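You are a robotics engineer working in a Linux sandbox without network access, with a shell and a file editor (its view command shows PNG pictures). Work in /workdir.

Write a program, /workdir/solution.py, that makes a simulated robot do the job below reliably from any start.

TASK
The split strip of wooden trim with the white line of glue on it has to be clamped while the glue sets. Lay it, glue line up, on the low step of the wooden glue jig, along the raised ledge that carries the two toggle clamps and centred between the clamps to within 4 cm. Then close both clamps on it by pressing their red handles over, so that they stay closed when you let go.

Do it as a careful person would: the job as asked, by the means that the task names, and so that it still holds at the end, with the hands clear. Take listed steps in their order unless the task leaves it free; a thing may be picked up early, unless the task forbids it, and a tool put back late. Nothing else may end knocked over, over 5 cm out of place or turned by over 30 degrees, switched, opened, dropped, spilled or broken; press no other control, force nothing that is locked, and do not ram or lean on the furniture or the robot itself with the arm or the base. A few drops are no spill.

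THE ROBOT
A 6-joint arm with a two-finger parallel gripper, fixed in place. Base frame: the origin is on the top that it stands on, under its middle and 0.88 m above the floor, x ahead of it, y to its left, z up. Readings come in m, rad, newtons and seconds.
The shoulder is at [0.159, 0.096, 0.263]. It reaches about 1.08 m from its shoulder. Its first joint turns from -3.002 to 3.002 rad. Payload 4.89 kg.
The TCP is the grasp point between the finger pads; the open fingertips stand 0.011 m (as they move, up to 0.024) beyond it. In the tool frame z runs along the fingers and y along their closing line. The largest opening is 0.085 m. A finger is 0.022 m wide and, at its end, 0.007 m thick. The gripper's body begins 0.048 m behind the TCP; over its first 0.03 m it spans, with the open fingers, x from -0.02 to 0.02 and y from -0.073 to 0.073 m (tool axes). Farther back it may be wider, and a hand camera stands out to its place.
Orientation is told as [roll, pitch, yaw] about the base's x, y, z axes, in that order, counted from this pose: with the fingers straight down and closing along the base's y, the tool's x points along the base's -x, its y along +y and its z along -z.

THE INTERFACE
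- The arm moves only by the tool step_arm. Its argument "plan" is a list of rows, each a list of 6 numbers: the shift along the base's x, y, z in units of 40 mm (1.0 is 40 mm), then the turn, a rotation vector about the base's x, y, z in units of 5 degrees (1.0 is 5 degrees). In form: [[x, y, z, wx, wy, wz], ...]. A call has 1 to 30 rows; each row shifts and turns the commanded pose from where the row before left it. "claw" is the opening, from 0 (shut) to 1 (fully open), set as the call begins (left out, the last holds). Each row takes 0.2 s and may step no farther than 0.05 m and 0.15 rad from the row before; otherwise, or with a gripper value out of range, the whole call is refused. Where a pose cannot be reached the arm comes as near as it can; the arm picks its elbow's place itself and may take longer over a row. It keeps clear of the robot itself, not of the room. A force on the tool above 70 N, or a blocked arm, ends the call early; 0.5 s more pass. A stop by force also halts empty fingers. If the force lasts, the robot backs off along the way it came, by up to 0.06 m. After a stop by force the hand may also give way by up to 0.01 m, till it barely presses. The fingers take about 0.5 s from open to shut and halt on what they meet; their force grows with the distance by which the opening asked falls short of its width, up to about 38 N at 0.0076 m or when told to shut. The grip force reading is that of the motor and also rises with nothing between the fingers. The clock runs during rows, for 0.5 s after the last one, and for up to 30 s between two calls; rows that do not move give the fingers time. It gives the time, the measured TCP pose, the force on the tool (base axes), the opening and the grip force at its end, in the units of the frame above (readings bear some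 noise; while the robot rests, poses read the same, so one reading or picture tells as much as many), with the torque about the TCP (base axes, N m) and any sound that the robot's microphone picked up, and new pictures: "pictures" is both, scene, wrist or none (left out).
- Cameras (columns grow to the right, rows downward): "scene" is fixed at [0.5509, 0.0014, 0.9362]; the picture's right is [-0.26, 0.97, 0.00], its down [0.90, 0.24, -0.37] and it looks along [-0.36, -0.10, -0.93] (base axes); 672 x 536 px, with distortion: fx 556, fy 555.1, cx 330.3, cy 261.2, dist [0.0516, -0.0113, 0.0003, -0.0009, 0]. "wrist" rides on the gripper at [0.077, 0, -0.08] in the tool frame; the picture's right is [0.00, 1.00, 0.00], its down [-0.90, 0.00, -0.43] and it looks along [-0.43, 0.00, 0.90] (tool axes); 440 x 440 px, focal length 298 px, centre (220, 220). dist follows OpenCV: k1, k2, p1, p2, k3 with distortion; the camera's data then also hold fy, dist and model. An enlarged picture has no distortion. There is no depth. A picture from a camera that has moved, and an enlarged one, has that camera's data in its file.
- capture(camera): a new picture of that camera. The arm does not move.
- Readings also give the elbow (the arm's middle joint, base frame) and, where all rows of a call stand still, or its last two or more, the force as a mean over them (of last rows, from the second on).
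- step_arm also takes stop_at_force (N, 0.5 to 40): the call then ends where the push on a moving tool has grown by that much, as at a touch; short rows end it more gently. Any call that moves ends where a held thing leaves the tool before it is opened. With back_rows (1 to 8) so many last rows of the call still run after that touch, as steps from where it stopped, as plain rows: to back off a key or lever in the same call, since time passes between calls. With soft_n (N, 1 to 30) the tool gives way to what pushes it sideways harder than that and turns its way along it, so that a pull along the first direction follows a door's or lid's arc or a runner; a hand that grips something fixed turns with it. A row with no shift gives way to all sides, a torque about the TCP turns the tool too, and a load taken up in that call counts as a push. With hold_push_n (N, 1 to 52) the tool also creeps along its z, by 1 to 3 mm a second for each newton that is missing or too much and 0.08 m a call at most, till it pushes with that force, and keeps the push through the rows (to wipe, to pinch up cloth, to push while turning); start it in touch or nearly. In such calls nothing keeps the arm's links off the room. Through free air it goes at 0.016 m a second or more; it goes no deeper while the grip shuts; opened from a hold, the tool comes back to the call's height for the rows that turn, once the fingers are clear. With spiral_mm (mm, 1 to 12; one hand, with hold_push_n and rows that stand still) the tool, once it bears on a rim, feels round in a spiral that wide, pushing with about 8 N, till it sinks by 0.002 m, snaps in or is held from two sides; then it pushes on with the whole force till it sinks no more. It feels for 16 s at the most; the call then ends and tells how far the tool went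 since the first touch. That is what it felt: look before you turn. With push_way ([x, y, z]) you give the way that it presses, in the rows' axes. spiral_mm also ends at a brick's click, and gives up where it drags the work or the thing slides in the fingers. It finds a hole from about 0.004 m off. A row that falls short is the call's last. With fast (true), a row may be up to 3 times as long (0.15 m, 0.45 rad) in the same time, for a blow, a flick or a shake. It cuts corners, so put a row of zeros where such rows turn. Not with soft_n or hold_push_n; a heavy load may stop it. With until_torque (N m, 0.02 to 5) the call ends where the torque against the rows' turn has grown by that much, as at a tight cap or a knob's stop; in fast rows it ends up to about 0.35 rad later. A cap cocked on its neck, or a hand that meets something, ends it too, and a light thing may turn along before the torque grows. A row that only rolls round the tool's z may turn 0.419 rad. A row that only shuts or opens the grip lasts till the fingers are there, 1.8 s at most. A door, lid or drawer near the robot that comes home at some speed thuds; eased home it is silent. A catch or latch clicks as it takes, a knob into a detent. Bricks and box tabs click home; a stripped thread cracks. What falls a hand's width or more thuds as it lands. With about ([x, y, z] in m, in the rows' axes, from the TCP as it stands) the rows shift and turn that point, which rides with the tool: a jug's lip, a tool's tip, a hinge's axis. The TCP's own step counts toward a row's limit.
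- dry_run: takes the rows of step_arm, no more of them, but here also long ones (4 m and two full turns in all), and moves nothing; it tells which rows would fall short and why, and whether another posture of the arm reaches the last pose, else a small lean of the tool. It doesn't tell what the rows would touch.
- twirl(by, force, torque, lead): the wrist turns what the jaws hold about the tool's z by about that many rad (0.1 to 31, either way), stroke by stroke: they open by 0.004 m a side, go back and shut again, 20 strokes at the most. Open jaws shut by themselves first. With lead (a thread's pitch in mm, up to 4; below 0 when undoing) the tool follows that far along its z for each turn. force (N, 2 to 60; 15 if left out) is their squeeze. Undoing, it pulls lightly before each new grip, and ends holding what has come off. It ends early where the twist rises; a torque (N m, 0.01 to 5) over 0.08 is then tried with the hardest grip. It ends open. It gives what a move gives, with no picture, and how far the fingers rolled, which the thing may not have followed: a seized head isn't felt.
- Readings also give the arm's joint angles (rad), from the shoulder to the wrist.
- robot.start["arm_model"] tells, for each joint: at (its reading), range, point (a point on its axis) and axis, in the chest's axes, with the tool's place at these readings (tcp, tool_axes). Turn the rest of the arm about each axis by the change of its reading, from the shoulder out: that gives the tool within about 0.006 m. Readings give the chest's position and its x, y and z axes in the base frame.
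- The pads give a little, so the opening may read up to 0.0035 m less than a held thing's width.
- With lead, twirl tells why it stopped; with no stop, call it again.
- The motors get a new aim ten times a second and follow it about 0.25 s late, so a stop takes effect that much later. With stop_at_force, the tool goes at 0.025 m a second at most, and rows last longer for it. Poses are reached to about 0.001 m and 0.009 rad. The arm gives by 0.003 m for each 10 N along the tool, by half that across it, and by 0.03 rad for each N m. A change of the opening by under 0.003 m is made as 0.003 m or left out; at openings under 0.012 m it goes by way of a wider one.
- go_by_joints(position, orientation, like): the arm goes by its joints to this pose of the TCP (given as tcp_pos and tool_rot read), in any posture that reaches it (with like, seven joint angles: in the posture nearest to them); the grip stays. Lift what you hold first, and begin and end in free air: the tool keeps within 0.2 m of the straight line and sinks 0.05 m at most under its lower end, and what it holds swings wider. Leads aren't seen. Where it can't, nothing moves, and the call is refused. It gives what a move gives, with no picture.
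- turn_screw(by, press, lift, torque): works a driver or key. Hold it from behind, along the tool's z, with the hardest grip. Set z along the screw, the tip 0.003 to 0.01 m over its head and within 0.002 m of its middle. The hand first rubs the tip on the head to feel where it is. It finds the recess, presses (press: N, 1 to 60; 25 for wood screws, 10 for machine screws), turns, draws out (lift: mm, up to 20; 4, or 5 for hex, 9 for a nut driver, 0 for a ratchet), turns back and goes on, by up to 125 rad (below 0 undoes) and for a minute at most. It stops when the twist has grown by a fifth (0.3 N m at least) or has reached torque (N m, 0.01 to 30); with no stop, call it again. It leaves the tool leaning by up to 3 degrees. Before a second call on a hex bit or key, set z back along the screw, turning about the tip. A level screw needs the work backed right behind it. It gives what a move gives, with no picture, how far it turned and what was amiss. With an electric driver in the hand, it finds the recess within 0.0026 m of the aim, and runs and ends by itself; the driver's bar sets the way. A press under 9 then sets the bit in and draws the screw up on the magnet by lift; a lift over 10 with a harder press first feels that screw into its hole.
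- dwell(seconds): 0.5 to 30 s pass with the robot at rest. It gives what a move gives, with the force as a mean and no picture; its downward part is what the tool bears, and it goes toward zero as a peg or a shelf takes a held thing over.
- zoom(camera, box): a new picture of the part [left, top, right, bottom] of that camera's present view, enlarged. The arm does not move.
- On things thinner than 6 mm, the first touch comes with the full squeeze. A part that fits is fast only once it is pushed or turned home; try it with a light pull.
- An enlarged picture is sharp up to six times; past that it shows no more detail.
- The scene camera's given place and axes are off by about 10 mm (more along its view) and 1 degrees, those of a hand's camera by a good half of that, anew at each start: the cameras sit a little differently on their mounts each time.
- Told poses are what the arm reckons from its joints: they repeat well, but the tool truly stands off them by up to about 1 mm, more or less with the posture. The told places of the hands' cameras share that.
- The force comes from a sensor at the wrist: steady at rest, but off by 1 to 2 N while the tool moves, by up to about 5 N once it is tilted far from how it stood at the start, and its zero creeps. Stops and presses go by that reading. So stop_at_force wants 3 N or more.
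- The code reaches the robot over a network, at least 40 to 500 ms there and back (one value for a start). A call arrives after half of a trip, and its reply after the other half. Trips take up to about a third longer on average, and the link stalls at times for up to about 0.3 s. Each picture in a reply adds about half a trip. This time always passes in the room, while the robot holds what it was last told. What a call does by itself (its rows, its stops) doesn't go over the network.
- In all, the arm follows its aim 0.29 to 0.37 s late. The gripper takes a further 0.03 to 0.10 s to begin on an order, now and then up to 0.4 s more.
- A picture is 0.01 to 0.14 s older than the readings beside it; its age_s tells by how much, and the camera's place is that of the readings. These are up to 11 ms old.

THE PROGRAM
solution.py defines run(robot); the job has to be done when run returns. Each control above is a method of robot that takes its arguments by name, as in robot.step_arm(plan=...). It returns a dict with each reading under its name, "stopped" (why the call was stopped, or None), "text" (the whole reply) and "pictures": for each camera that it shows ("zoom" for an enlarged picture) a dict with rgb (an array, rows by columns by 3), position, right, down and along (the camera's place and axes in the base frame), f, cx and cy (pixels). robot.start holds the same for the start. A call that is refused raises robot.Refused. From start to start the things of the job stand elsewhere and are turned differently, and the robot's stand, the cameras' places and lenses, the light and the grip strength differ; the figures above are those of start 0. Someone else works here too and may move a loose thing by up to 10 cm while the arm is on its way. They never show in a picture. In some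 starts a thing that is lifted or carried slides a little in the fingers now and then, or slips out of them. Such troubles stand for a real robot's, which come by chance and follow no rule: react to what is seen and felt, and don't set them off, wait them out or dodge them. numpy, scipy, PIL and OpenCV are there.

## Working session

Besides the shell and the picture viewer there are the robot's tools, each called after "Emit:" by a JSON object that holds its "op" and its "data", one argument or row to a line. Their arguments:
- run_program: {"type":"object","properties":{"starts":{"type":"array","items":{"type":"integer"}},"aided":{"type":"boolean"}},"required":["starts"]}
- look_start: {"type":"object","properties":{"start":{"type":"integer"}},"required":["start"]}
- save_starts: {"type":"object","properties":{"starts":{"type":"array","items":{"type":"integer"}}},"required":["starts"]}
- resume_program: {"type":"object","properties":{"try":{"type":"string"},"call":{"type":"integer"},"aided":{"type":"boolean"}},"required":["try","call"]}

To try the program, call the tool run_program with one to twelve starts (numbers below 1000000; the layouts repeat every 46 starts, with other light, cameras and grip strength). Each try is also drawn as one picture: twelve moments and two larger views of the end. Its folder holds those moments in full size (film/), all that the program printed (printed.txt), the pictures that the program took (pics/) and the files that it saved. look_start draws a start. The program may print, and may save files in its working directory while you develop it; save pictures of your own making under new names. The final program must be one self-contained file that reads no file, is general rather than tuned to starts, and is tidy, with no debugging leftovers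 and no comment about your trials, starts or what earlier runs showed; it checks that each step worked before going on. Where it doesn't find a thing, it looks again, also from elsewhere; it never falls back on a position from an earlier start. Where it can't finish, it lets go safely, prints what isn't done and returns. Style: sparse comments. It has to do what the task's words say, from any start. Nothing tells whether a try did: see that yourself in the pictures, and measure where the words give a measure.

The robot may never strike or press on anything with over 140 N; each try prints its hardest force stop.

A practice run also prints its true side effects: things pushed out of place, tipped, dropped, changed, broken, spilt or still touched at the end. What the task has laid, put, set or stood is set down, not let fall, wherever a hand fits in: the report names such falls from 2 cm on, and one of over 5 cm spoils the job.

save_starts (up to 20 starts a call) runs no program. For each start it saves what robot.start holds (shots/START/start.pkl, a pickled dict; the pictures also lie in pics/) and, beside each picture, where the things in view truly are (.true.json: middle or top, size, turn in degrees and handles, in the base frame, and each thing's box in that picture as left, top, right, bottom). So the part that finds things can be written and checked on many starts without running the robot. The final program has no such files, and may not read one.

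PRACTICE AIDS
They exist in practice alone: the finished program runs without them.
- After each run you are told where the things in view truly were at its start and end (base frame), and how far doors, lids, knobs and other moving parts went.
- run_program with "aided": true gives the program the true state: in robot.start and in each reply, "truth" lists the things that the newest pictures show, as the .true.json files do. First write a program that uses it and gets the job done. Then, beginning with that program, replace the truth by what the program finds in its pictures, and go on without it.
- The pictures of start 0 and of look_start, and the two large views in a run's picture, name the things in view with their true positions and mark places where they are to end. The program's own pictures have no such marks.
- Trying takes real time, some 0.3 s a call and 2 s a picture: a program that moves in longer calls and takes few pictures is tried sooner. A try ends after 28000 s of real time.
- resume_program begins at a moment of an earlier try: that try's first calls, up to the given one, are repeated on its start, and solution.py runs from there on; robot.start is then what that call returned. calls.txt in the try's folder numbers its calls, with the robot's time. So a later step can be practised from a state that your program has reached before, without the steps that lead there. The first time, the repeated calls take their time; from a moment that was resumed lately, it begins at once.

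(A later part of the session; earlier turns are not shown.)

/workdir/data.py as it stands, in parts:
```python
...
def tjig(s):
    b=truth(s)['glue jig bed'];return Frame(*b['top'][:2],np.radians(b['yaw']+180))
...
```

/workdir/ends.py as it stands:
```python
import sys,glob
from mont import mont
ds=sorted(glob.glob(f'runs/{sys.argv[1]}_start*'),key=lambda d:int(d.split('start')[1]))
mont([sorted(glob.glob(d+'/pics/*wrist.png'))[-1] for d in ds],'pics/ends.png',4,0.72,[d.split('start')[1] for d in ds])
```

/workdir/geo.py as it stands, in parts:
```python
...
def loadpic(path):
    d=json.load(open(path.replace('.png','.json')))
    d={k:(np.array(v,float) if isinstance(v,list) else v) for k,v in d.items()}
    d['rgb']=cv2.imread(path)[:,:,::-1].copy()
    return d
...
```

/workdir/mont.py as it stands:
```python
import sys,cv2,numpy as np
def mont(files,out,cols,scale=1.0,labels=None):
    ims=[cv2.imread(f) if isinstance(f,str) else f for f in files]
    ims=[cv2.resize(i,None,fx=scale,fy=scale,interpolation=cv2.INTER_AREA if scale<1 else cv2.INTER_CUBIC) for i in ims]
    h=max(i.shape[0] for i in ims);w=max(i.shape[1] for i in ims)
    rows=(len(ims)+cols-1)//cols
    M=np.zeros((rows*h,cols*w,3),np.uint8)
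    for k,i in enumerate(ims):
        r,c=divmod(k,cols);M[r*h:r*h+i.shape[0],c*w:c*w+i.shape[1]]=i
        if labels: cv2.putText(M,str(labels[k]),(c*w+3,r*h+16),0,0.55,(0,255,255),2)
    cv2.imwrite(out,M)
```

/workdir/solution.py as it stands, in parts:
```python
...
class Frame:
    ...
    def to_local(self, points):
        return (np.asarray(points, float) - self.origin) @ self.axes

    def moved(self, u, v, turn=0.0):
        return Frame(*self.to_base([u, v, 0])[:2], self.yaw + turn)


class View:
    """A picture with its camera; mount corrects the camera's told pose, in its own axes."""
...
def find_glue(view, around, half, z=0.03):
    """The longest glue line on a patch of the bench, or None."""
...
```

View /workdir/pics/ends25.png

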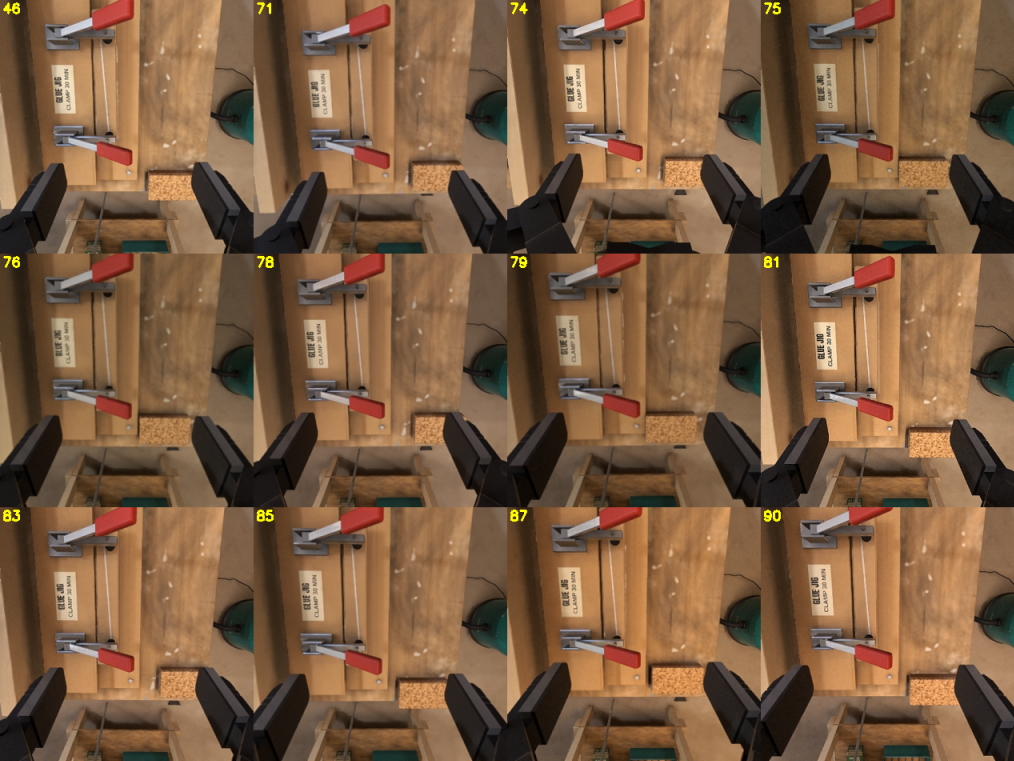

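Emit:
{"op": "run_program", "data": {
  "starts": [47,48,53,54,57,62,66,80,82,91,56,72]
}}

```text
start 47: the program ran to its end; ended at 146 s after 106 calls; force stops 0; side effects: none; picture: runs/026_start47/film.png
truly, at the start (base frame, m): split pine trim middle [0.248, 0.09, 0.011], turned 25.0 degrees; glue jig bed top [0.43, -0.065, 0.018], turned -180.0 degrees; left toggle clamp middle [0.52, -0.187, 0.143], turned to -80.0 degrees (shut -80.0, open 0.0); right toggle clamp middle [0.34, -0.187, 0.143], turned to -80.0 degrees (shut -80.0, open 0.0); left toggle clamp arm middle [0.52, -0.129, 0.107], turned to -69.4 degrees (shut -75.0, open 4.0); left toggle clamp rubber pad middle [0.52, -0.097, 0.128], slid to -0.0 (shut 0.0, open 0.007); right toggle clamp arm middle [0.34, -0.129, 0.107], turned to -69.4 degrees (shut -75.0, open 4.0); right toggle clamp rubber pad middle [0.34, -0.097, 0.128], slid to -0.0 (shut 0.0, open 0.007)
truly, at the end (base frame, m): split pine trim middle [0.436, -0.075, 0.029], turned 0.0 degrees; glue jig bed top [0.43, -0.065, 0.018], turned -180.0 degrees; left toggle clamp middle [0.52, -0.076, 0.121], turned to 0.0 degrees (shut -80.0, open 0.0); right toggle clamp middle [0.34, -0.076, 0.121], turned to 0.0 degrees (shut -80.0, open 0.0); left toggle clamp arm middle [0.52, -0.101, 0.066], turned to -0.0 degrees (shut -75.0, open 4.0); left toggle clamp rubber pad middle [0.52, -0.07, 0.045], slid to 0.0026 (shut 0.0, open 0.007); right toggle clamp arm middle [0.34, -0.101, 0.066], turned to -0.0 degrees (shut -75.0, open 4.0); right toggle clamp rubber pad middle [0.34, -0.07, 0.045], slid to 0.0026 (shut 0.0, open 0.007); sanding block middle [0.645, 0.07, 0.015], turned 90.0 degrees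; brass hinges drawer middle [0.377, -0.022, -0.133], slid to 0.0 (shut 0.0, open 0.38)
truly, parts that move: left toggle clamp turns from -80 (shut) to 0 (open) degrees: -80 at the start, -80 to 0 on the way, 0 at the end; right toggle clamp turns from -80 (shut) to 0 (open) degrees: -80 at the start, -80 to 0 on the way, 0 at the end; left toggle clamp arm turns from -75 (shut) to 4 (open) degrees: -69.4 at the start, -69.4 to -0 on the way, -0 at the end; left toggle clamp rubber pad slides from 0 (shut) to 7 (open) mm: -0 at the start, -0 to 2.6 on the way, 2.6 at the end; right toggle clamp arm turns from -75 (shut) to 4 (open) degrees: -69.4 at the start, -69.4 to -0 on the way, -0 at the end; right toggle clamp rubber pad slides from 0 (shut) to 7 (open) mm: -0 at the start, -0 to 2.6 on the way, 2.6 at the end; brass hinges drawer slides from 0 (shut) to 380 (open) mm: 0 at the start, 0 to 0 on the way, 0 at the end
The trim lies along the ledge and both clamps are closed.

start 48: the program ran to its end; ended at 172 s after 142 calls; force stops 0; side effects: none; picture: runs/026_start48/film.png
truly, at the start (base frame, m): split pine trim middle [0.258, 0.035, 0.011], turned 34.0 degrees; glue jig bed top [0.43, -0.115, 0.018], turned -180.0 degrees; left toggle clamp middle [0.52, -0.237, 0.143], turned to -80.0 degrees (shut -80.0, open 0.0); right toggle clamp middle [0.34, -0.237, 0.143], turned to -80.0 degrees (shut -80.0, open 0.0); left toggle clamp rubber pad middle [0.52, -0.146, 0.128], slid to -0.0 (shut 0.0, open 0.007); left toggle clamp arm middle [0.52, -0.179, 0.107], turned to -69.4 degrees (shut -75.0, open 4.0); right toggle clamp rubber pad middle [0.34, -0.146, 0.128], slid to -0.0 (shut 0.0, open 0.007); right toggle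 clamp arm middle [0.34, -0.179, 0.107], turned to -69.4 degrees (shut -75.0, open 4.0); sanding block middle [0.643, 0.02, 0.015], turned 90.0 degrees
truly, at the end (base frame, m): split pine trim middle [0.436, -0.125, 0.029], turned 0.0 degrees; glue jig bed top [0.43, -0.115, 0.018], turned -180.0 degrees; left toggle clamp middle [0.52, -0.126, 0.121], turned to 0.0 degrees (shut -80.0, open 0.0); right toggle clamp middle [0.34, -0.126, 0.121], turned to 0.0 degrees (shut -80.0, open 0.0); left toggle clamp arm middle [0.52, -0.151, 0.066], turned to -0.0 degrees (shut -75.0, open 4.0); left toggle clamp rubber pad middle [0.52, -0.12, 0.045], slid to 0.0026 (shut 0.0, open 0.007); right toggle clamp arm middle [0.34, -0.151, 0.066], turned to -0.0 degrees (shut -75.0, open 4.0); right toggle clamp rubber pad middle [0.34, -0.12, 0.045], slid to 0.0026 (shut 0.0, open 0.007); sanding block middle [0.643, 0.02, 0.015], turned 90.0 degrees
truly, parts that move: left toggle clamp turns from -80 (shut) to 0 (open) degrees: -80 at the start, -80 to 0 on the way, 0 at the end; right toggle clamp turns from -80 (shut) to 0 (open) degrees: -80 at the start, -80 to 0 on the way, 0 at the end; left toggle clamp rubber pad slides from 0 (shut) to 7 (open) mm: -0 at the start, -0 to 2.6 on the way, 2.6 at the end; left toggle clamp arm turns from -75 (shut) to 4 (open) degrees: -69.4 at the start, -69.4 to -0 on the way, -0 at the end; right toggle clamp rubber pad slides from 0 (shut) to 7 (open) mm: -0 at the start, -0 to 2.6 on the way, 2.6 at the end; right toggle clamp arm turns from -75 (shut) to 4 (open) degrees: -69.4 at the start, -69.4 to -0 on the way, -0 at the end; brass hinges drawer slides from 0 (shut) to 380 (open) mm: 0 at the start, 0 to 0 on the way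, 0 at the end
The trim lies along the ledge and both clamps are closed.

start 53: the program ran to its end; ended at 127 s after 80 calls; force stops 0; side effects: none; picture: runs/026_start53/film.png
truly, at the start (base frame, m): split pine trim middle [0.268, 0.07, 0.011], turned 156.0 degrees; glue jig bed top [0.43, -0.065, 0.018], turned -180.0 degrees; left toggle clamp middle [0.52, -0.187, 0.143], turned to -80.0 degrees (shut -80.0, open 0.0); right toggle clamp middle [0.34, -0.187, 0.143], turned to -80.0 degrees (shut -80.0, open 0.0); right toggle clamp arm middle [0.34, -0.129, 0.107], turned to -69.4 degrees (shut -75.0, open 4.0); right toggle clamp rubber pad middle [0.34, -0.097, 0.128], slid to -0.0 (shut 0.0, open 0.007); left toggle clamp arm middle [0.52, -0.129, 0.107], turned to -69.4 degrees (shut -75.0, open 4.0); left toggle clamp rubber pad middle [0.52, -0.097, 0.128], slid to -0.0 (shut 0.0, open 0.007)
truly, at the end (base frame, m): split pine trim middle [0.417, -0.076, 0.029], turned 180.0 degrees; glue jig bed top [0.43, -0.065, 0.018], turned -180.0 degrees; left toggle clamp middle [0.52, -0.076, 0.121], turned to 0.0 degrees (shut -80.0, open 0.0); right toggle clamp middle [0.34, -0.076, 0.121], turned to 0.0 degrees (shut -80.0, open 0.0); left toggle clamp arm middle [0.52, -0.101, 0.066], turned to -0.0 degrees (shut -75.0, open 4.0); left toggle clamp rubber pad middle [0.52, -0.07, 0.045], slid to 0.0026 (shut 0.0, open 0.007); right toggle clamp arm middle [0.34, -0.101, 0.066], turned to -0.0 degrees (shut -75.0, open 4.0); right toggle clamp rubber pad middle [0.34, -0.07, 0.045], slid to 0.0026 (shut 0.0, open 0.007); sanding block middle [0.615, 0.05, 0.015], turned 90.0 degrees; brass hinges drawer middle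 [0.377, -0.022, -0.133], slid to 0.0 (shut 0.0, open 0.38)
truly, parts that move: left toggle clamp turns from -80 (shut) to 0 (open) degrees: -80 at the start, -80 to 0 on the way, 0 at the end; right toggle clamp turns from -80 (shut) to 0 (open) degrees: -80 at the start, -80 to 0 on the way, 0 at the end; right toggle clamp arm turns from -75 (shut) to 4 (open) degrees: -69.4 at the start, -69.4 to -0 on the way, -0 at the end; right toggle clamp rubber pad slides from 0 (shut) to 7 (open) mm: -0 at the start, -0 to 2.6 on the way, 2.6 at the end; left toggle clamp arm turns from -75 (shut) to 4 (open) degrees: -69.4 at the start, -69.4 to -0 on the way, -0 at the end; left toggle clamp rubber pad slides from 0 (shut) to 7 (open) mm: -0 at the start, -0 to 2.6 on the way, 2.6 at the end; brass hinges drawer slides from 0 (shut) to 380 (open) mm: 0 at the start, 0 to 0 on the way, 0 at the end; barrel bolts drawer slides from 0 (shut) to 380 (open) mm: 0 at the start, 0 to 0 on the way, 0 at the end
The trim lies along the ledge and both clamps are closed.

start 54: the program ran to its end; ended at 118 s after 75 calls; force stops 0; side effects: none; picture: runs/026_start54/film.png
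truly, at the start (base frame, m): split pine trim middle [0.243, 0.218, 0.011], turned -126.0 degrees; glue jig bed top [0.35, 0.187, 0.018], turned -135.0 degrees; left toggle clamp middle [0.5, 0.165, 0.143], turned to -80.0 degrees (shut -80.0, open 0.0); right toggle clamp middle [0.373, 0.037, 0.143], turned to -80.0 degrees (shut -80.0, open 0.0); left toggle clamp rubber pad middle [0.436, 0.229, 0.128], slid to -0.0 (shut 0.0, open 0.007); right toggle clamp rubber pad middle [0.309, 0.101, 0.128], slid to -0.0 (shut 0.0, open 0.007); sanding block middle [0.404, 0.432, 0.015], turned 135.0 degrees; left toggle clamp arm middle [0.459, 0.206, 0.107], turned to -69.4 degrees (shut -75.0, open 4.0); right toggle clamp arm middle [0.332, 0.078, 0.107], turned to -69.4 degrees (shut -75.0, open 4.0)
truly, at the end (base frame, m): split pine trim middle [0.348, 0.17, 0.029], turned -135.0 degrees; glue jig bed top [0.35, 0.187, 0.018], turned -135.0 degrees; left toggle clamp middle [0.422, 0.243, 0.121], turned to 0.0 degrees (shut -80.0, open 0.0); right toggle clamp middle [0.294, 0.116, 0.121], turned to 0.0 degrees (shut -80.0, open 0.0); left toggle clamp arm middle [0.439, 0.226, 0.066], turned to -0.0 degrees (shut -75.0, open 4.0); left toggle clamp rubber pad middle [0.417, 0.247, 0.045], slid to 0.0026 (shut 0.0, open 0.007); right toggle clamp arm middle [0.312, 0.098, 0.066], turned to -0.0 degrees (shut -75.0, open 4.0); right toggle clamp rubber pad middle [0.29, 0.12, 0.045], slid to 0.0026 (shut 0.0, open 0.007); sanding block middle [0.404, 0.432, 0.015], turned 135.0 degrees
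truly, parts that move: left toggle clamp turns from -80 (shut) to 0 (open) degrees: -80 at the start, -80 to 0 on the way, 0 at the end; right toggle clamp turns from -80 (shut) to 0 (open) degrees: -80 at the start, -80 to 0 on the way, 0 at the end; left toggle clamp rubber pad slides from 0 (shut) to 7 (open) mm: -0 at the start, -0 to 2.6 on the way, 2.6 at the end; right toggle clamp rubber pad slides from 0 (shut) to 7 (open) mm: -0 at the start, -0 to 2.6 on the way, 2.6 at the end; left toggle clamp arm turns from -75 (shut) to 4 (open) degrees: -69.4 at the start, -69.4 to -0 on the way, -0 at the end; right toggle clamp arm turns from -75 (shut) to 4 (open) degrees: -69.4 at the start, -69.4 to -0 on the way, -0 at the end; brass hinges drawer slides from 0 (shut) to 380 (open) mm: 0 at the start, 0 to 0 on the way, 0 at the end
The trim lies along the ledge and both clamps are closed.

start 57: the program ran to its end; ended at 143 s after 107 calls; force stops 0; side effects: none; picture: runs/026_start57/film.png
truly, at the start (base frame, m): split pine trim middle [0.237, 0.095, 0.011], turned 176.0 degrees; glue jig bed top [0.43, -0.065, 0.018], turned -180.0 degrees; left toggle clamp middle [0.52, -0.187, 0.143], turned to -80.0 degrees (shut -80.0, open 0.0); right toggle clamp middle [0.34, -0.187, 0.143], turned to -80.0 degrees (shut -80.0, open 0.0); left toggle clamp rubber pad middle [0.52, -0.096, 0.128], slid to -0.0 (shut 0.0, open 0.007); left toggle clamp arm middle [0.52, -0.129, 0.107], turned to -69.4 degrees (shut -75.0, open 4.0); right toggle clamp rubber pad middle [0.34, -0.096, 0.128], slid to -0.0 (shut 0.0, open 0.007); right toggle clamp arm middle [0.34, -0.129, 0.107], turned to -69.4 degrees (shut -75.0, open 4.0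); sanding block middle [0.615, 0.096, 0.015], turned 90.0 degrees
truly, at the end (base frame, m): split pine trim middle [0.418, -0.075, 0.029], turned 180.0 degrees; glue jig bed top [0.43, -0.065, 0.018], turned -180.0 degrees; left toggle clamp middle [0.52, -0.076, 0.121], turned to 0.0 degrees (shut -80.0, open 0.0); right toggle clamp middle [0.34, -0.076, 0.121], turned to 0.0 degrees (shut -80.0, open 0.0); left toggle clamp arm middle [0.52, -0.101, 0.066], turned to -0.0 degrees (shut -75.0, open 4.0); left toggle clamp rubber pad middle [0.52, -0.07, 0.045], slid to 0.0026 (shut 0.0, open 0.007); right toggle clamp arm middle [0.34, -0.101, 0.066], turned to -0.0 degrees (shut -75.0, open 4.0); right toggle clamp rubber pad middle [0.34, -0.07, 0.045], slid to 0.0026 (shut 0.0, open 0.007); sanding block middle [0.615, 0.096, 0.015], turned 90.0 degrees
truly, parts that move: left toggle clamp turns from -80 (shut) to 0 (open) degrees: -80 at the start, -80 to 0 on the way, 0 at the end; right toggle clamp turns from -80 (shut) to 0 (open) degrees: -80 at the start, -80 to 0 on the way, 0 at the end; left toggle clamp rubber pad slides from 0 (shut) to 7 (open) mm: -0 at the start, -0 to 2.6 on the way, 2.6 at the end; left toggle clamp arm turns from -75 (shut) to 4 (open) degrees: -69.4 at the start, -69.4 to -0 on the way, -0 at the end; right toggle clamp rubber pad slides from 0 (shut) to 7 (open) mm: -0 at the start, -0 to 2.6 on the way, 2.6 at the end; right toggle clamp arm turns from -75 (shut) to 4 (open) degrees: -69.4 at the start, -69.4 to -0 on the way, -0 at the end; brass hinges drawer slides from 0 (shut) to 380 (open) mm: 0 at the start, 0 to 0 on the way, 0 at the end
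The trim lies along the ledge and both clamps are closed.

start 62: the program ran to its end; ended at 152 s after 110 calls; force stops 0; side effects: none; picture: runs/026_start62/film.png
truly, at the start (base frame, m): split pine trim middle [0.213, 0.245, 0.011], turned -114.0 degrees; glue jig bed top [0.35, 0.187, 0.018], turned -135.0 degrees; left toggle clamp middle [0.5, 0.165, 0.143], turned to -80.0 degrees (shut -80.0, open 0.0); right toggle clamp middle [0.373, 0.037, 0.143], turned to -80.0 degrees (shut -80.0, open 0.0); right toggle clamp arm middle [0.332, 0.078, 0.107], turned to -69.4 degrees (shut -75.0, open 4.0); right toggle clamp rubber pad middle [0.309, 0.101, 0.128], slid to -0.0 (shut 0.0, open 0.007); left toggle clamp arm middle [0.459, 0.206, 0.107], turned to -69.4 degrees (shut -75.0, open 4.0); left toggle clamp rubber pad middle [0.436, 0.229, 0.128], slid to -0.0 (shut 0.0, open 0.007)
truly, at the end (base frame, m): split pine trim middle [0.351, 0.175, 0.029], turned -135.0 degrees; glue jig bed top [0.35, 0.187, 0.018], turned -135.0 degrees; left toggle clamp middle [0.422, 0.243, 0.121], turned to 0.0 degrees (shut -80.0, open 0.0); right toggle clamp middle [0.294, 0.116, 0.121], turned to 0.0 degrees (shut -80.0, open 0.0); left toggle clamp arm middle [0.439, 0.226, 0.066], turned to -0.0 degrees (shut -75.0, open 4.0); left toggle clamp rubber pad middle [0.417, 0.247, 0.045], slid to 0.0026 (shut 0.0, open 0.007); right toggle clamp arm middle [0.312, 0.098, 0.066], turned to -0.0 degrees (shut -75.0, open 4.0); right toggle clamp rubber pad middle [0.29, 0.12, 0.045], slid to 0.0026 (shut 0.0, open 0.007); sanding block middle [0.368, 0.431, 0.015], turned 135.0 degrees; brass hinges drawer middle [0.282,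 0.181, -0.133], slid to 0.0 (shut 0.0, open 0.38)
truly, parts that move: left toggle clamp turns from -80 (shut) to 0 (open) degrees: -80 at the start, -80 to 0 on the way, 0 at the end; right toggle clamp turns from -80 (shut) to 0 (open) degrees: -80 at the start, -80 to 0 on the way, 0 at the end; right toggle clamp arm turns from -75 (shut) to 4 (open) degrees: -69.4 at the start, -69.4 to -0 on the way, -0 at the end; right toggle clamp rubber pad slides from 0 (shut) to 7 (open) mm: -0 at the start, -0 to 2.6 on the way, 2.6 at the end; left toggle clamp arm turns from -75 (shut) to 4 (open) degrees: -69.4 at the start, -69.4 to -0 on the way, -0 at the end; left toggle clamp rubber pad slides from 0 (shut) to 7 (open) mm: -0 at the start, -0 to 2.6 on the way, 2.6 at the end; brass hinges drawer slides from 0 (shut) to 380 (open) mm: 0 at the start, 0 to 0 on the way, 0 at the end; barrel bolts drawer slides from 0 (shut) to 380 (open) mm: 0 at the start, 0 to 0 on the way, 0 at the end
The trim lies along the ledge and both clamps are closed.

start 66: the program ran to its end; ended at 117 s after 78 calls; force stops 0; side effects: none; picture: runs/026_start66/film.png
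truly, at the start (base frame, m): split pine trim middle [0.209, 0.231, 0.011], turned 44.0 degrees; glue jig bed top [0.35, 0.187, 0.018], turned -135.0 degrees; left toggle clamp middle [0.5, 0.165, 0.143], turned to -80.0 degrees (shut -80.0, open 0.0); right toggle clamp middle [0.373, 0.037, 0.143], turned to -80.0 degrees (shut -80.0, open 0.0); left toggle clamp rubber pad middle [0.436, 0.229, 0.128], slid to -0.0 (shut 0.0, open 0.007); left toggle clamp arm middle [0.459, 0.206, 0.107], turned to -69.4 degrees (shut -75.0, open 4.0); right toggle clamp rubber pad middle [0.309, 0.101, 0.128], slid to -0.0 (shut 0.0, open 0.007); right toggle clamp arm middle [0.332, 0.078, 0.107], turned to -69.4 degrees (shut -75.0, open 4.0)
truly, at the end (base frame, m): split pine trim middle [0.362, 0.185, 0.029], turned 45.0 degrees; glue jig bed top [0.35, 0.187, 0.018], turned -135.0 degrees; left toggle clamp middle [0.422, 0.243, 0.121], turned to 0.0 degrees (shut -80.0, open 0.0); right toggle clamp middle [0.294, 0.116, 0.121], turned to 0.0 degrees (shut -80.0, open 0.0); left toggle clamp arm middle [0.439, 0.226, 0.066], turned to -0.0 degrees (shut -75.0, open 4.0); left toggle clamp rubber pad middle [0.417, 0.247, 0.045], slid to 0.0026 (shut 0.0, open 0.007); right toggle clamp arm middle [0.312, 0.098, 0.066], turned to -0.0 degrees (shut -75.0, open 4.0); right toggle clamp rubber pad middle [0.29, 0.12, 0.045], slid to 0.0026 (shut 0.0, open 0.007); sanding block middle [0.366, 0.433, 0.015], turned 135.0 degrees; brass hinges drawer middle [0.282, 0.181, -0.133], slid to 0.0 (shut 0.0, open 0.38)
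truly, parts that move: left toggle clamp turns from -80 (shut) to 0 (open) degrees: -80 at the start, -80 to 0 on the way, 0 at the end; right toggle clamp turns from -80 (shut) to 0 (open) degrees: -80 at the start, -80 to 0 on the way, 0 at the end; left toggle clamp rubber pad slides from 0 (shut) to 7 (open) mm: -0 at the start, -0 to 2.6 on the way, 2.6 at the end; left toggle clamp arm turns from -75 (shut) to 4 (open) degrees: -69.4 at the start, -69.4 to -0 on the way, -0 at the end; right toggle clamp rubber pad slides from 0 (shut) to 7 (open) mm: -0 at the start, -0 to 2.6 on the way, 2.6 at the end; right toggle clamp arm turns from -75 (shut) to 4 (open) degrees: -69.4 at the start, -69.4 to -0 on the way, -0 at the end; brass hinges drawer slides from 0 (shut) to 380 (open) mm: 0 at the start, 0 to 0 on the way, 0 at the end; barrel bolts drawer slides from 0 (shut) to 380 (open) mm: 0 at the start, 0 to 0 on the way, 0 at the end
The trim lies along the ledge and both clamps are closed.

start 80: the program ran to its end; ended at 134 s after 79 calls; force stops 0; side effects: none; picture: runs/026_start80/film.png
truly, at the start (base frame, m): split pine trim middle [0.207, 0.242, 0.011], turned -106.0 degrees; glue jig bed top [0.35, 0.187, 0.018], turned -135.0 degrees; left toggle clamp middle [0.5, 0.165, 0.143], turned to -80.0 degrees (shut -80.0, open 0.0); right toggle clamp middle [0.373, 0.037, 0.143], turned to -80.0 degrees (shut -80.0, open 0.0); left toggle clamp rubber pad middle [0.436, 0.229, 0.128], slid to -0.0 (shut 0.0, open 0.007); left toggle clamp arm middle [0.459, 0.206, 0.107], turned to -69.4 degrees (shut -75.0, open 4.0); right toggle clamp rubber pad middle [0.309, 0.101, 0.128], slid to -0.0 (shut 0.0, open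 0.007); right toggle clamp arm middle [0.332, 0.078, 0.107], turned to -69.4 degrees (shut -75.0, open 4.0); sanding block middle [0.373, 0.426, 0.015], turned 135.0 degrees
truly, at the end (base frame, m): split pine trim middle [0.348, 0.171, 0.029], turned -135.0 degrees; glue jig bed top [0.35, 0.187, 0.018], turned -135.0 degrees; left toggle clamp middle [0.422, 0.243, 0.121], turned to 0.0 degrees (shut -80.0, open 0.0); right toggle clamp middle [0.294, 0.116, 0.121], turned to 0.0 degrees (shut -80.0, open 0.0); left toggle clamp arm middle [0.439, 0.226, 0.066], turned to -0.0 degrees (shut -75.0, open 4.0); left toggle clamp rubber pad middle [0.417, 0.247, 0.045], slid to 0.0026 (shut 0.0, open 0.007); right toggle clamp arm middle [0.312, 0.098, 0.066], turned to -0.0 degrees (shut -75.0, open 4.0); right toggle clamp rubber pad middle [0.29, 0.12, 0.045], slid to 0.0026 (shut 0.0, open 0.007); sanding block middle [0.373, 0.426, 0.015], turned 135.0 degrees; brass hinges drawer middle [0.282, 0.181, -0.133], slid to 0.0 (shut 0.0, open 0.38)
truly, parts that move: left toggle clamp turns from -80 (shut) to 0 (open) degrees: -80 at the start, -80 to 0 on the way, 0 at the end; right toggle clamp turns from -80 (shut) to 0 (open) degrees: -80 at the start, -80 to 0 on the way, 0 at the end; left toggle clamp rubber pad slides from 0 (shut) to 7 (open) mm: -0 at the start, -0 to 2.6 on the way, 2.6 at the end; left toggle clamp arm turns from -75 (shut) to 4 (open) degrees: -69.4 at the start, -69.4 to -0 on the way, -0 at the end; right toggle clamp rubber pad slides from 0 (shut) to 7 (open) mm: -0 at the start, -0 to 2.6 on the way, 2.6 at the end; right toggle clamp arm turns from -75 (shut) to 4 (open) degrees: -69.4 at the start, -69.4 to -0 on the way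, -0 at the end; brass hinges drawer slides from 0 (shut) to 380 (open) mm: 0 at the start, 0 to 0 on the way, 0 at the end; barrel bolts drawer slides from 0 (shut) to 380 (open) mm: 0 at the start, 0 to 0 on the way, 0 at the end
The trim lies along the ledge and both clamps are closed.

start 82: the program ran to its end; ended at 146 s after 104 calls; force stops 0; side effects: none; picture: runs/026_start82/film.png
truly, at the start (base frame, m): split pine trim middle [0.237, 0.093, 0.011], turned 178.0 degrees; glue jig bed top [0.43, -0.065, 0.018], turned -180.0 degrees; left toggle clamp middle [0.52, -0.187, 0.143], turned to -80.0 degrees (shut -80.0, open 0.0); right toggle clamp middle [0.34, -0.187, 0.143], turned to -80.0 degrees (shut -80.0, open 0.0); left toggle clamp arm middle [0.52, -0.129, 0.107], turned to -69.4 degrees (shut -75.0, open 4.0); left toggle clamp rubber pad middle [0.52, -0.096, 0.128], slid to -0.0 (shut 0.0, open 0.007); right toggle clamp arm middle [0.34, -0.129, 0.107], turned to -69.4 degrees (shut -75.0, open 4.0); right toggle clamp rubber pad middle [0.34, -0.096, 0.128], slid to -0.0 (shut 0.0, open 0.007)
truly, at the end (base frame, m): split pine trim middle [0.417, -0.075, 0.029], turned -180.0 degrees; glue jig bed top [0.43, -0.065, 0.018], turned -180.0 degrees; left toggle clamp middle [0.52, -0.076, 0.121], turned to 0.0 degrees (shut -80.0, open 0.0); right toggle clamp middle [0.34, -0.076, 0.121], turned to 0.0 degrees (shut -80.0, open 0.0); left toggle clamp arm middle [0.52, -0.101, 0.066], turned to -0.0 degrees (shut -75.0, open 4.0); left toggle clamp rubber pad middle [0.52, -0.07, 0.045], slid to 0.0026 (shut 0.0, open 0.007); right toggle clamp arm middle [0.34, -0.101, 0.066], turned to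 -0.0 degrees (shut -75.0, open 4.0); right toggle clamp rubber pad middle [0.34, -0.07, 0.045], slid to 0.0026 (shut 0.0, open 0.007); sanding block middle [0.615, 0.097, 0.015], turned 90.0 degrees
truly, parts that move: left toggle clamp turns from -80 (shut) to 0 (open) degrees: -80 at the start, -80 to 0 on the way, 0 at the end; right toggle clamp turns from -80 (shut) to 0 (open) degrees: -80 at the start, -80 to 0 on the way, 0 at the end; left toggle clamp arm turns from -75 (shut) to 4 (open) degrees: -69.4 at the start, -69.4 to -0 on the way, -0 at the end; left toggle clamp rubber pad slides from 0 (shut) to 7 (open) mm: -0 at the start, -0 to 2.6 on the way, 2.6 at the end; right toggle clamp arm turns from -75 (shut) to 4 (open) degrees: -69.4 at the start, -69.4 to -0 on the way, -0 at the end; right toggle clamp rubber pad slides from 0 (shut) to 7 (open) mm: -0 at the start, -0 to 2.6 on the way, 2.6 at the end; brass hinges drawer slides from 0 (shut) to 380 (open) mm: 0 at the start, 0 to 0 on the way, 0 at the end
The trim lies along the ledge and both clamps are closed.

start 91: the program ran to its end; ended at 115 s after 75 calls; force stops 0; side effects: none; picture: runs/026_start91/film.png
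truly, at the start (base frame, m): split pine trim middle [0.408, 0.031, 0.011], turned -179.0 degrees; glue jig bed top [0.38, -0.065, 0.018], turned -180.0 degrees; left toggle clamp middle [0.47, -0.187, 0.143], turned to -80.0 degrees (shut -80.0, open 0.0); right toggle clamp middle [0.29, -0.187, 0.143], turned to -80.0 degrees (shut -80.0, open 0.0); right toggle clamp arm middle [0.29, -0.129, 0.107], turned to -69.4 degrees (shut -75.0, open 4.0); right toggle clamp rubber pad middle [0.29, -0.096, 0.128], slid to -0.0 (shut 0.0, open 0.007); left toggle clamp arm middle [0.47, -0.129, 0.107], turned to -69.4 degrees (shut -75.0, open 4.0); left toggle clamp rubber pad middle [0.47, -0.096, 0.128], slid to -0.0 (shut 0.0, open 0.007)
truly, at the end (base frame, m): split pine trim middle [0.355, -0.074, 0.029], turned 180.0 degrees; glue jig bed top [0.38, -0.065, 0.018], turned -180.0 degrees; left toggle clamp middle [0.47, -0.076, 0.121], turned to 0.0 degrees (shut -80.0, open 0.0); right toggle clamp middle [0.29, -0.076, 0.121], turned to 0.0 degrees (shut -80.0, open 0.0); left toggle clamp arm middle [0.47, -0.101, 0.066], turned to -0.0 degrees (shut -75.0, open 4.0); left toggle clamp rubber pad middle [0.47, -0.07, 0.045], slid to 0.0025 (shut 0.0, open 0.007); right toggle clamp arm middle [0.29, -0.101, 0.066], turned to -0.0 degrees (shut -75.0, open 4.0); right toggle clamp rubber pad middle [0.29, -0.07, 0.045], slid to 0.0026 (shut 0.0, open 0.007); sanding block middle [0.595, 0.07, 0.015], turned 90.0 degrees; brass hinges drawer middle [0.327, -0.022, -0.133], slid to 0.0 (shut 0.0, open 0.38)
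truly, parts that move: left toggle clamp turns from -80 (shut) to 0 (open) degrees: -80 at the start, -80 to 0 on the way, 0 at the end; right toggle clamp turns from -80 (shut) to 0 (open) degrees: -80 at the start, -80 to 0 on the way, 0 at the end; right toggle clamp arm turns from -75 (shut) to 4 (open) degrees: -69.4 at the start, -69.4 to -0 on the way, -0 at the end; right toggle clamp rubber pad slides from 0 (shut) to 7 (open) mm: -0 at the start, -0 to 2.6 on the way, 2.6 at the end; left toggle clamp arm turns from -75 (shut) to 4 (open) degrees: -69.4 at the start, -69.4 to -0 on the way, -0 at the end; left toggle clamp rubber pad slides from 0 (shut) to 7 (open) mm: -0 at the start, -0 to 2.6 on the way, 2.5 at the end; brass hinges drawer slides from 0 (shut) to 380 (open) mm: 0 at the start, 0 to 0 on the way, 0 at the end
The trim lies along the ledge and both clamps are closed.

start 56: the program ran to its end; ended at 145 s after 98 calls; force stops 0; side effects: none; picture: runs/026_start56/film.png
truly, at the start (base frame, m): split pine trim middle [0.285, 0.056, 0.011], turned 18.0 degrees; glue jig bed top [0.43, -0.065, 0.018], turned -180.0 degrees; left toggle clamp middle [0.52, -0.187, 0.143], turned to -80.0 degrees (shut -80.0, open 0.0); right toggle clamp middle [0.34, -0.187, 0.143], turned to -80.0 degrees (shut -80.0, open 0.0); left toggle clamp arm middle [0.52, -0.129, 0.107], turned to -69.4 degrees (shut -75.0, open 4.0); left toggle clamp rubber pad middle [0.52, -0.096, 0.128], slid to -0.0 (shut 0.0, open 0.007); right toggle clamp arm middle [0.34, -0.129, 0.107], turned to -69.4 degrees (shut -75.0, open 4.0); right toggle clamp rubber pad middle [0.34, -0.096, 0.128], slid to -0.0 (shut 0.0, open 0.007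)
truly, at the end (base frame, m): split pine trim middle [0.438, -0.075, 0.029], turned 0.0 degrees; glue jig bed top [0.43, -0.065, 0.018], turned -180.0 degrees; left toggle clamp middle [0.52, -0.076, 0.121], turned to 0.0 degrees (shut -80.0, open 0.0); right toggle clamp middle [0.34, -0.076, 0.121], turned to 0.0 degrees (shut -80.0, open 0.0); left toggle clamp arm middle [0.52, -0.101, 0.066], turned to -0.0 degrees (shut -75.0, open 4.0); left toggle clamp rubber pad middle [0.52, -0.07, 0.045], slid to 0.0026 (shut 0.0, open 0.007); right toggle clamp arm middle [0.34, -0.101, 0.066], turned to -0.0 degrees (shut -75.0, open 4.0); right toggle clamp rubber pad middle [0.34, -0.07, 0.045], slid to 0.0026 (shut 0.0, open 0.007); sanding block middle [0.639, 0.07, 0.015], turned 90.0 degrees
truly, parts that move: left toggle clamp turns from -80 (shut) to 0 (open) degrees: -80 at the start, -80 to 0 on the way, 0 at the end; right toggle clamp turns from -80 (shut) to 0 (open) degrees: -80 at the start, -80 to 0 on the way, 0 at the end; left toggle clamp arm turns from -75 (shut) to 4 (open) degrees: -69.4 at the start, -69.4 to -0 on the way, -0 at the end; left toggle clamp rubber pad slides from 0 (shut) to 7 (open) mm: -0 at the start, -0 to 2.6 on the way, 2.6 at the end; right toggle clamp arm turns from -75 (shut) to 4 (open) degrees: -69.4 at the start, -69.4 to -0 on the way, -0 at the end; right toggle clamp rubber pad slides from 0 (shut) to 7 (open) mm: -0 at the start, -0 to 2.6 on the way, 2.6 at the end; brass hinges drawer slides from 0 (shut) to 380 (open) mm: 0 at the start, 0 to 0 on the way, 0 at the end
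The trim slipped out of the fingers.
The trim lies along the ledge and both clamps are closed.

start 72: the program ran to its end; ended at 122 s after 80 calls; force stops 0; side effects: none; picture: runs/026_start72/film.png
truly, at the start (base frame, m): split pine trim middle [0.287, 0.068, 0.011], turned -19.0 degrees; glue jig bed top [0.43, -0.065, 0.018], turned -180.0 degrees; left toggle clamp middle [0.52, -0.187, 0.143], turned to -80.0 degrees (shut -80.0, open 0.0); right toggle clamp middle [0.34, -0.187, 0.143], turned to -80.0 degrees (shut -80.0, open 0.0); left toggle clamp rubber pad middle [0.52, -0.096, 0.128], slid to -0.0 (shut 0.0, open 0.007); left toggle clamp arm middle [0.52, -0.129, 0.107], turned to -69.4 degrees (shut -75.0, open 4.0); right toggle clamp rubber pad middle [0.34, -0.096, 0.128], slid to -0.0 (shut 0.0, open 0.007); right toggle clamp arm middle [0.34, -0.129, 0.107], turned to -69.4 degrees (shut -75.0, open 4.0); sanding block middle [0.631, 0.07, 0.015], turned 90.0 degrees
truly, at the end (base frame, m): split pine trim middle [0.438, -0.075, 0.029], turned -1.0 degrees; glue jig bed top [0.43, -0.065, 0.018], turned -180.0 degrees; left toggle clamp middle [0.52, -0.076, 0.121], turned to 0.0 degrees (shut -80.0, open 0.0); right toggle clamp middle [0.34, -0.076, 0.121], turned to 0.0 degrees (shut -80.0, open 0.0); left toggle clamp arm middle [0.52, -0.101, 0.066], turned to -0.0 degrees (shut -75.0, open 4.0); left toggle clamp rubber pad middle [0.52, -0.07, 0.045], slid to 0.0026 (shut 0.0, open 0.007); right toggle clamp arm middle [0.34, -0.101, 0.066], turned to -0.0 degrees (shut -75.0, open 4.0); right toggle clamp rubber pad middle [0.34, -0.07, 0.045], slid to 0.0026 (shut 0.0, open 0.007);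 sanding block middle [0.631, 0.07, 0.015], turned 90.0 degrees
truly, parts that move: left toggle clamp turns from -80 (shut) to 0 (open) degrees: -80 at the start, -80 to 0 on the way, 0 at the end; right toggle clamp turns from -80 (shut) to 0 (open) degrees: -80 at the start, -80 to 0 on the way, 0 at the end; left toggle clamp rubber pad slides from 0 (shut) to 7 (open) mm: -0 at the start, -0 to 2.6 on the way, 2.6 at the end; left toggle clamp arm turns from -75 (shut) to 4 (open) degrees: -69.4 at the start, -69.4 to -0 on the way, -0 at the end; right toggle clamp rubber pad slides from 0 (shut) to 7 (open) mm: -0 at the start, -0 to 2.6 on the way, 2.6 at the end; right toggle clamp arm turns from -75 (shut) to 4 (open) degrees: -69.4 at the start, -69.4 to -0 on the way, -0 at the end; brass hinges drawer slides from 0 (shut) to 380 (open) mm: 0 at the start, 0 to 0 on the way, 0 at the end
The trim lies along the ledge and both clamps are closed.
```

```bash
cd /workdir && python3 ends.py 026 && python3 -c "
import cv2;i=cv2.imread('pics/ends.png');cv2.imwrite('pics/ends26.png',cv2.resize(i,None,fx=0.8,fy=0.8,interpolation=cv2.INTER_AREA))"
cat > t8.py <<'E'
from solution import *;from geo import loadpic;from data import *;import glob
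for d in sorted(glob.glob('runs/02[56]_start*')):
    s=int(d.split('start')[1]);n=len(open(d+'/calls.txt').readlines())
    if n<86: continue
    J=tjig(s);seq=[]
    for f in sorted(glob.glob(d+'/pics/*wrist.png'))[5:]:
        g=find_glue(View(loadpic(f)),J.moved(-0.05,0.08),(0.33,0.2))
        if g and g.seen>0.195:
            p=J.to_local(g.frame.origin)[:2]
            if not seq or np.linalg.norm(p-seq[-1])>0.022: seq.append(p)
    print(s,n,'slips',open(d+'/printed.txt').read().count('slipped'),[tuple(int(x) for x in p*1000) for p in seq])
E
python3 t8.py; md5sum solution.py runs/026_start47/solution.py runs/025_start71/solution.py; grep -n -E '#|print\(|import ' solution.py
```

```text
46 110 slips 0 [(15, 168), (-3, 0), (49, 16), (0, 15), (0, -16)]
74 91 slips 1 [(-136, 182), (-6, 9)]
75 88 slips 0 [(-77, 116), (-5, 3), (-53, -12), (-6, -13)]
76 125 slips 2 [(-33, 168), (-1, 131), (-1, 107), (-2, 2), (-16, -14)]
79 94 slips 1 [(-50, 132), (-6, 111), (-9, -3)]
83 89 slips 1 [(-16, 147), (-3, 4)]
85 95 slips 0 [(-14, 117), (-61, 165), (0, -5), (-16, -22)]
47 106 slips 0 [(-172, 159), (-117, 144), (8, 3)]
48 142 slips 0 [(-175, 146), (-192, 128), (-149, 157), (-3, 10)]
56 98 slips 1 [(-162, 116), (-89, 122), (-11, -1)]
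57 107 slips 0 [(-185, 156), (-140, 117), (-3, -6)]
62 110 slips 0 [(-51, 140), (-5, 2), (79, 5), (0, 4)]
82 104 slips 0 [(-182, 160), (-146, 112), (-1, 1), (-15, -16)]
98f3c4af02b0f9e3a989383d69d4cbd7  solution.py
98f3c4af02b0f9e3a989383d69d4cbd7  runs/026_start47/solution.py
98f3c4af02b0f9e3a989383d69d4cbd7  runs/025_start71/solution.py
5:import itertools
7:import cv2
8:import numpy as np
9:from scipy import ndimage
10:from scipy.optimize import least_squares
11:from scipy.spatial.transform import Rotation
366:                print("The trim slipped out of the fingers.")
645:        # Crossing the step's edge at a slant keeps the trim from rolling over should it come down there.
858:        print("The trim lies along the ledge and both clamps are closed.")
862:        print(f"Not done: {', '.join(job.undone)} ({reason}).")
```

View /workdir/pics/ends26.png

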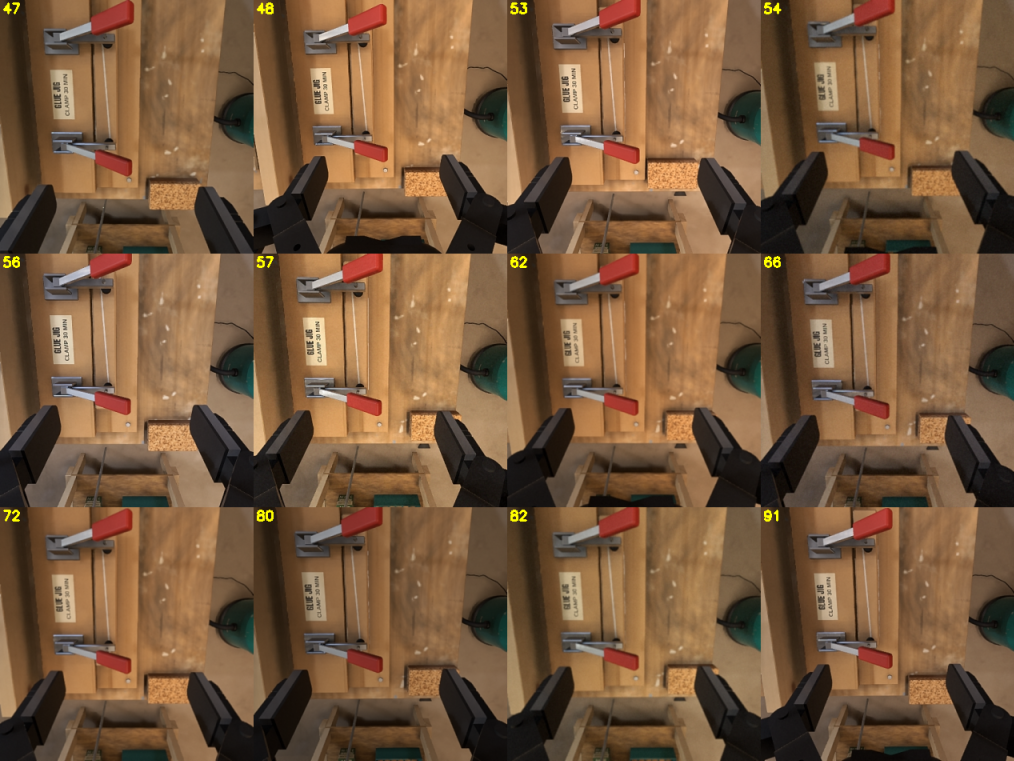

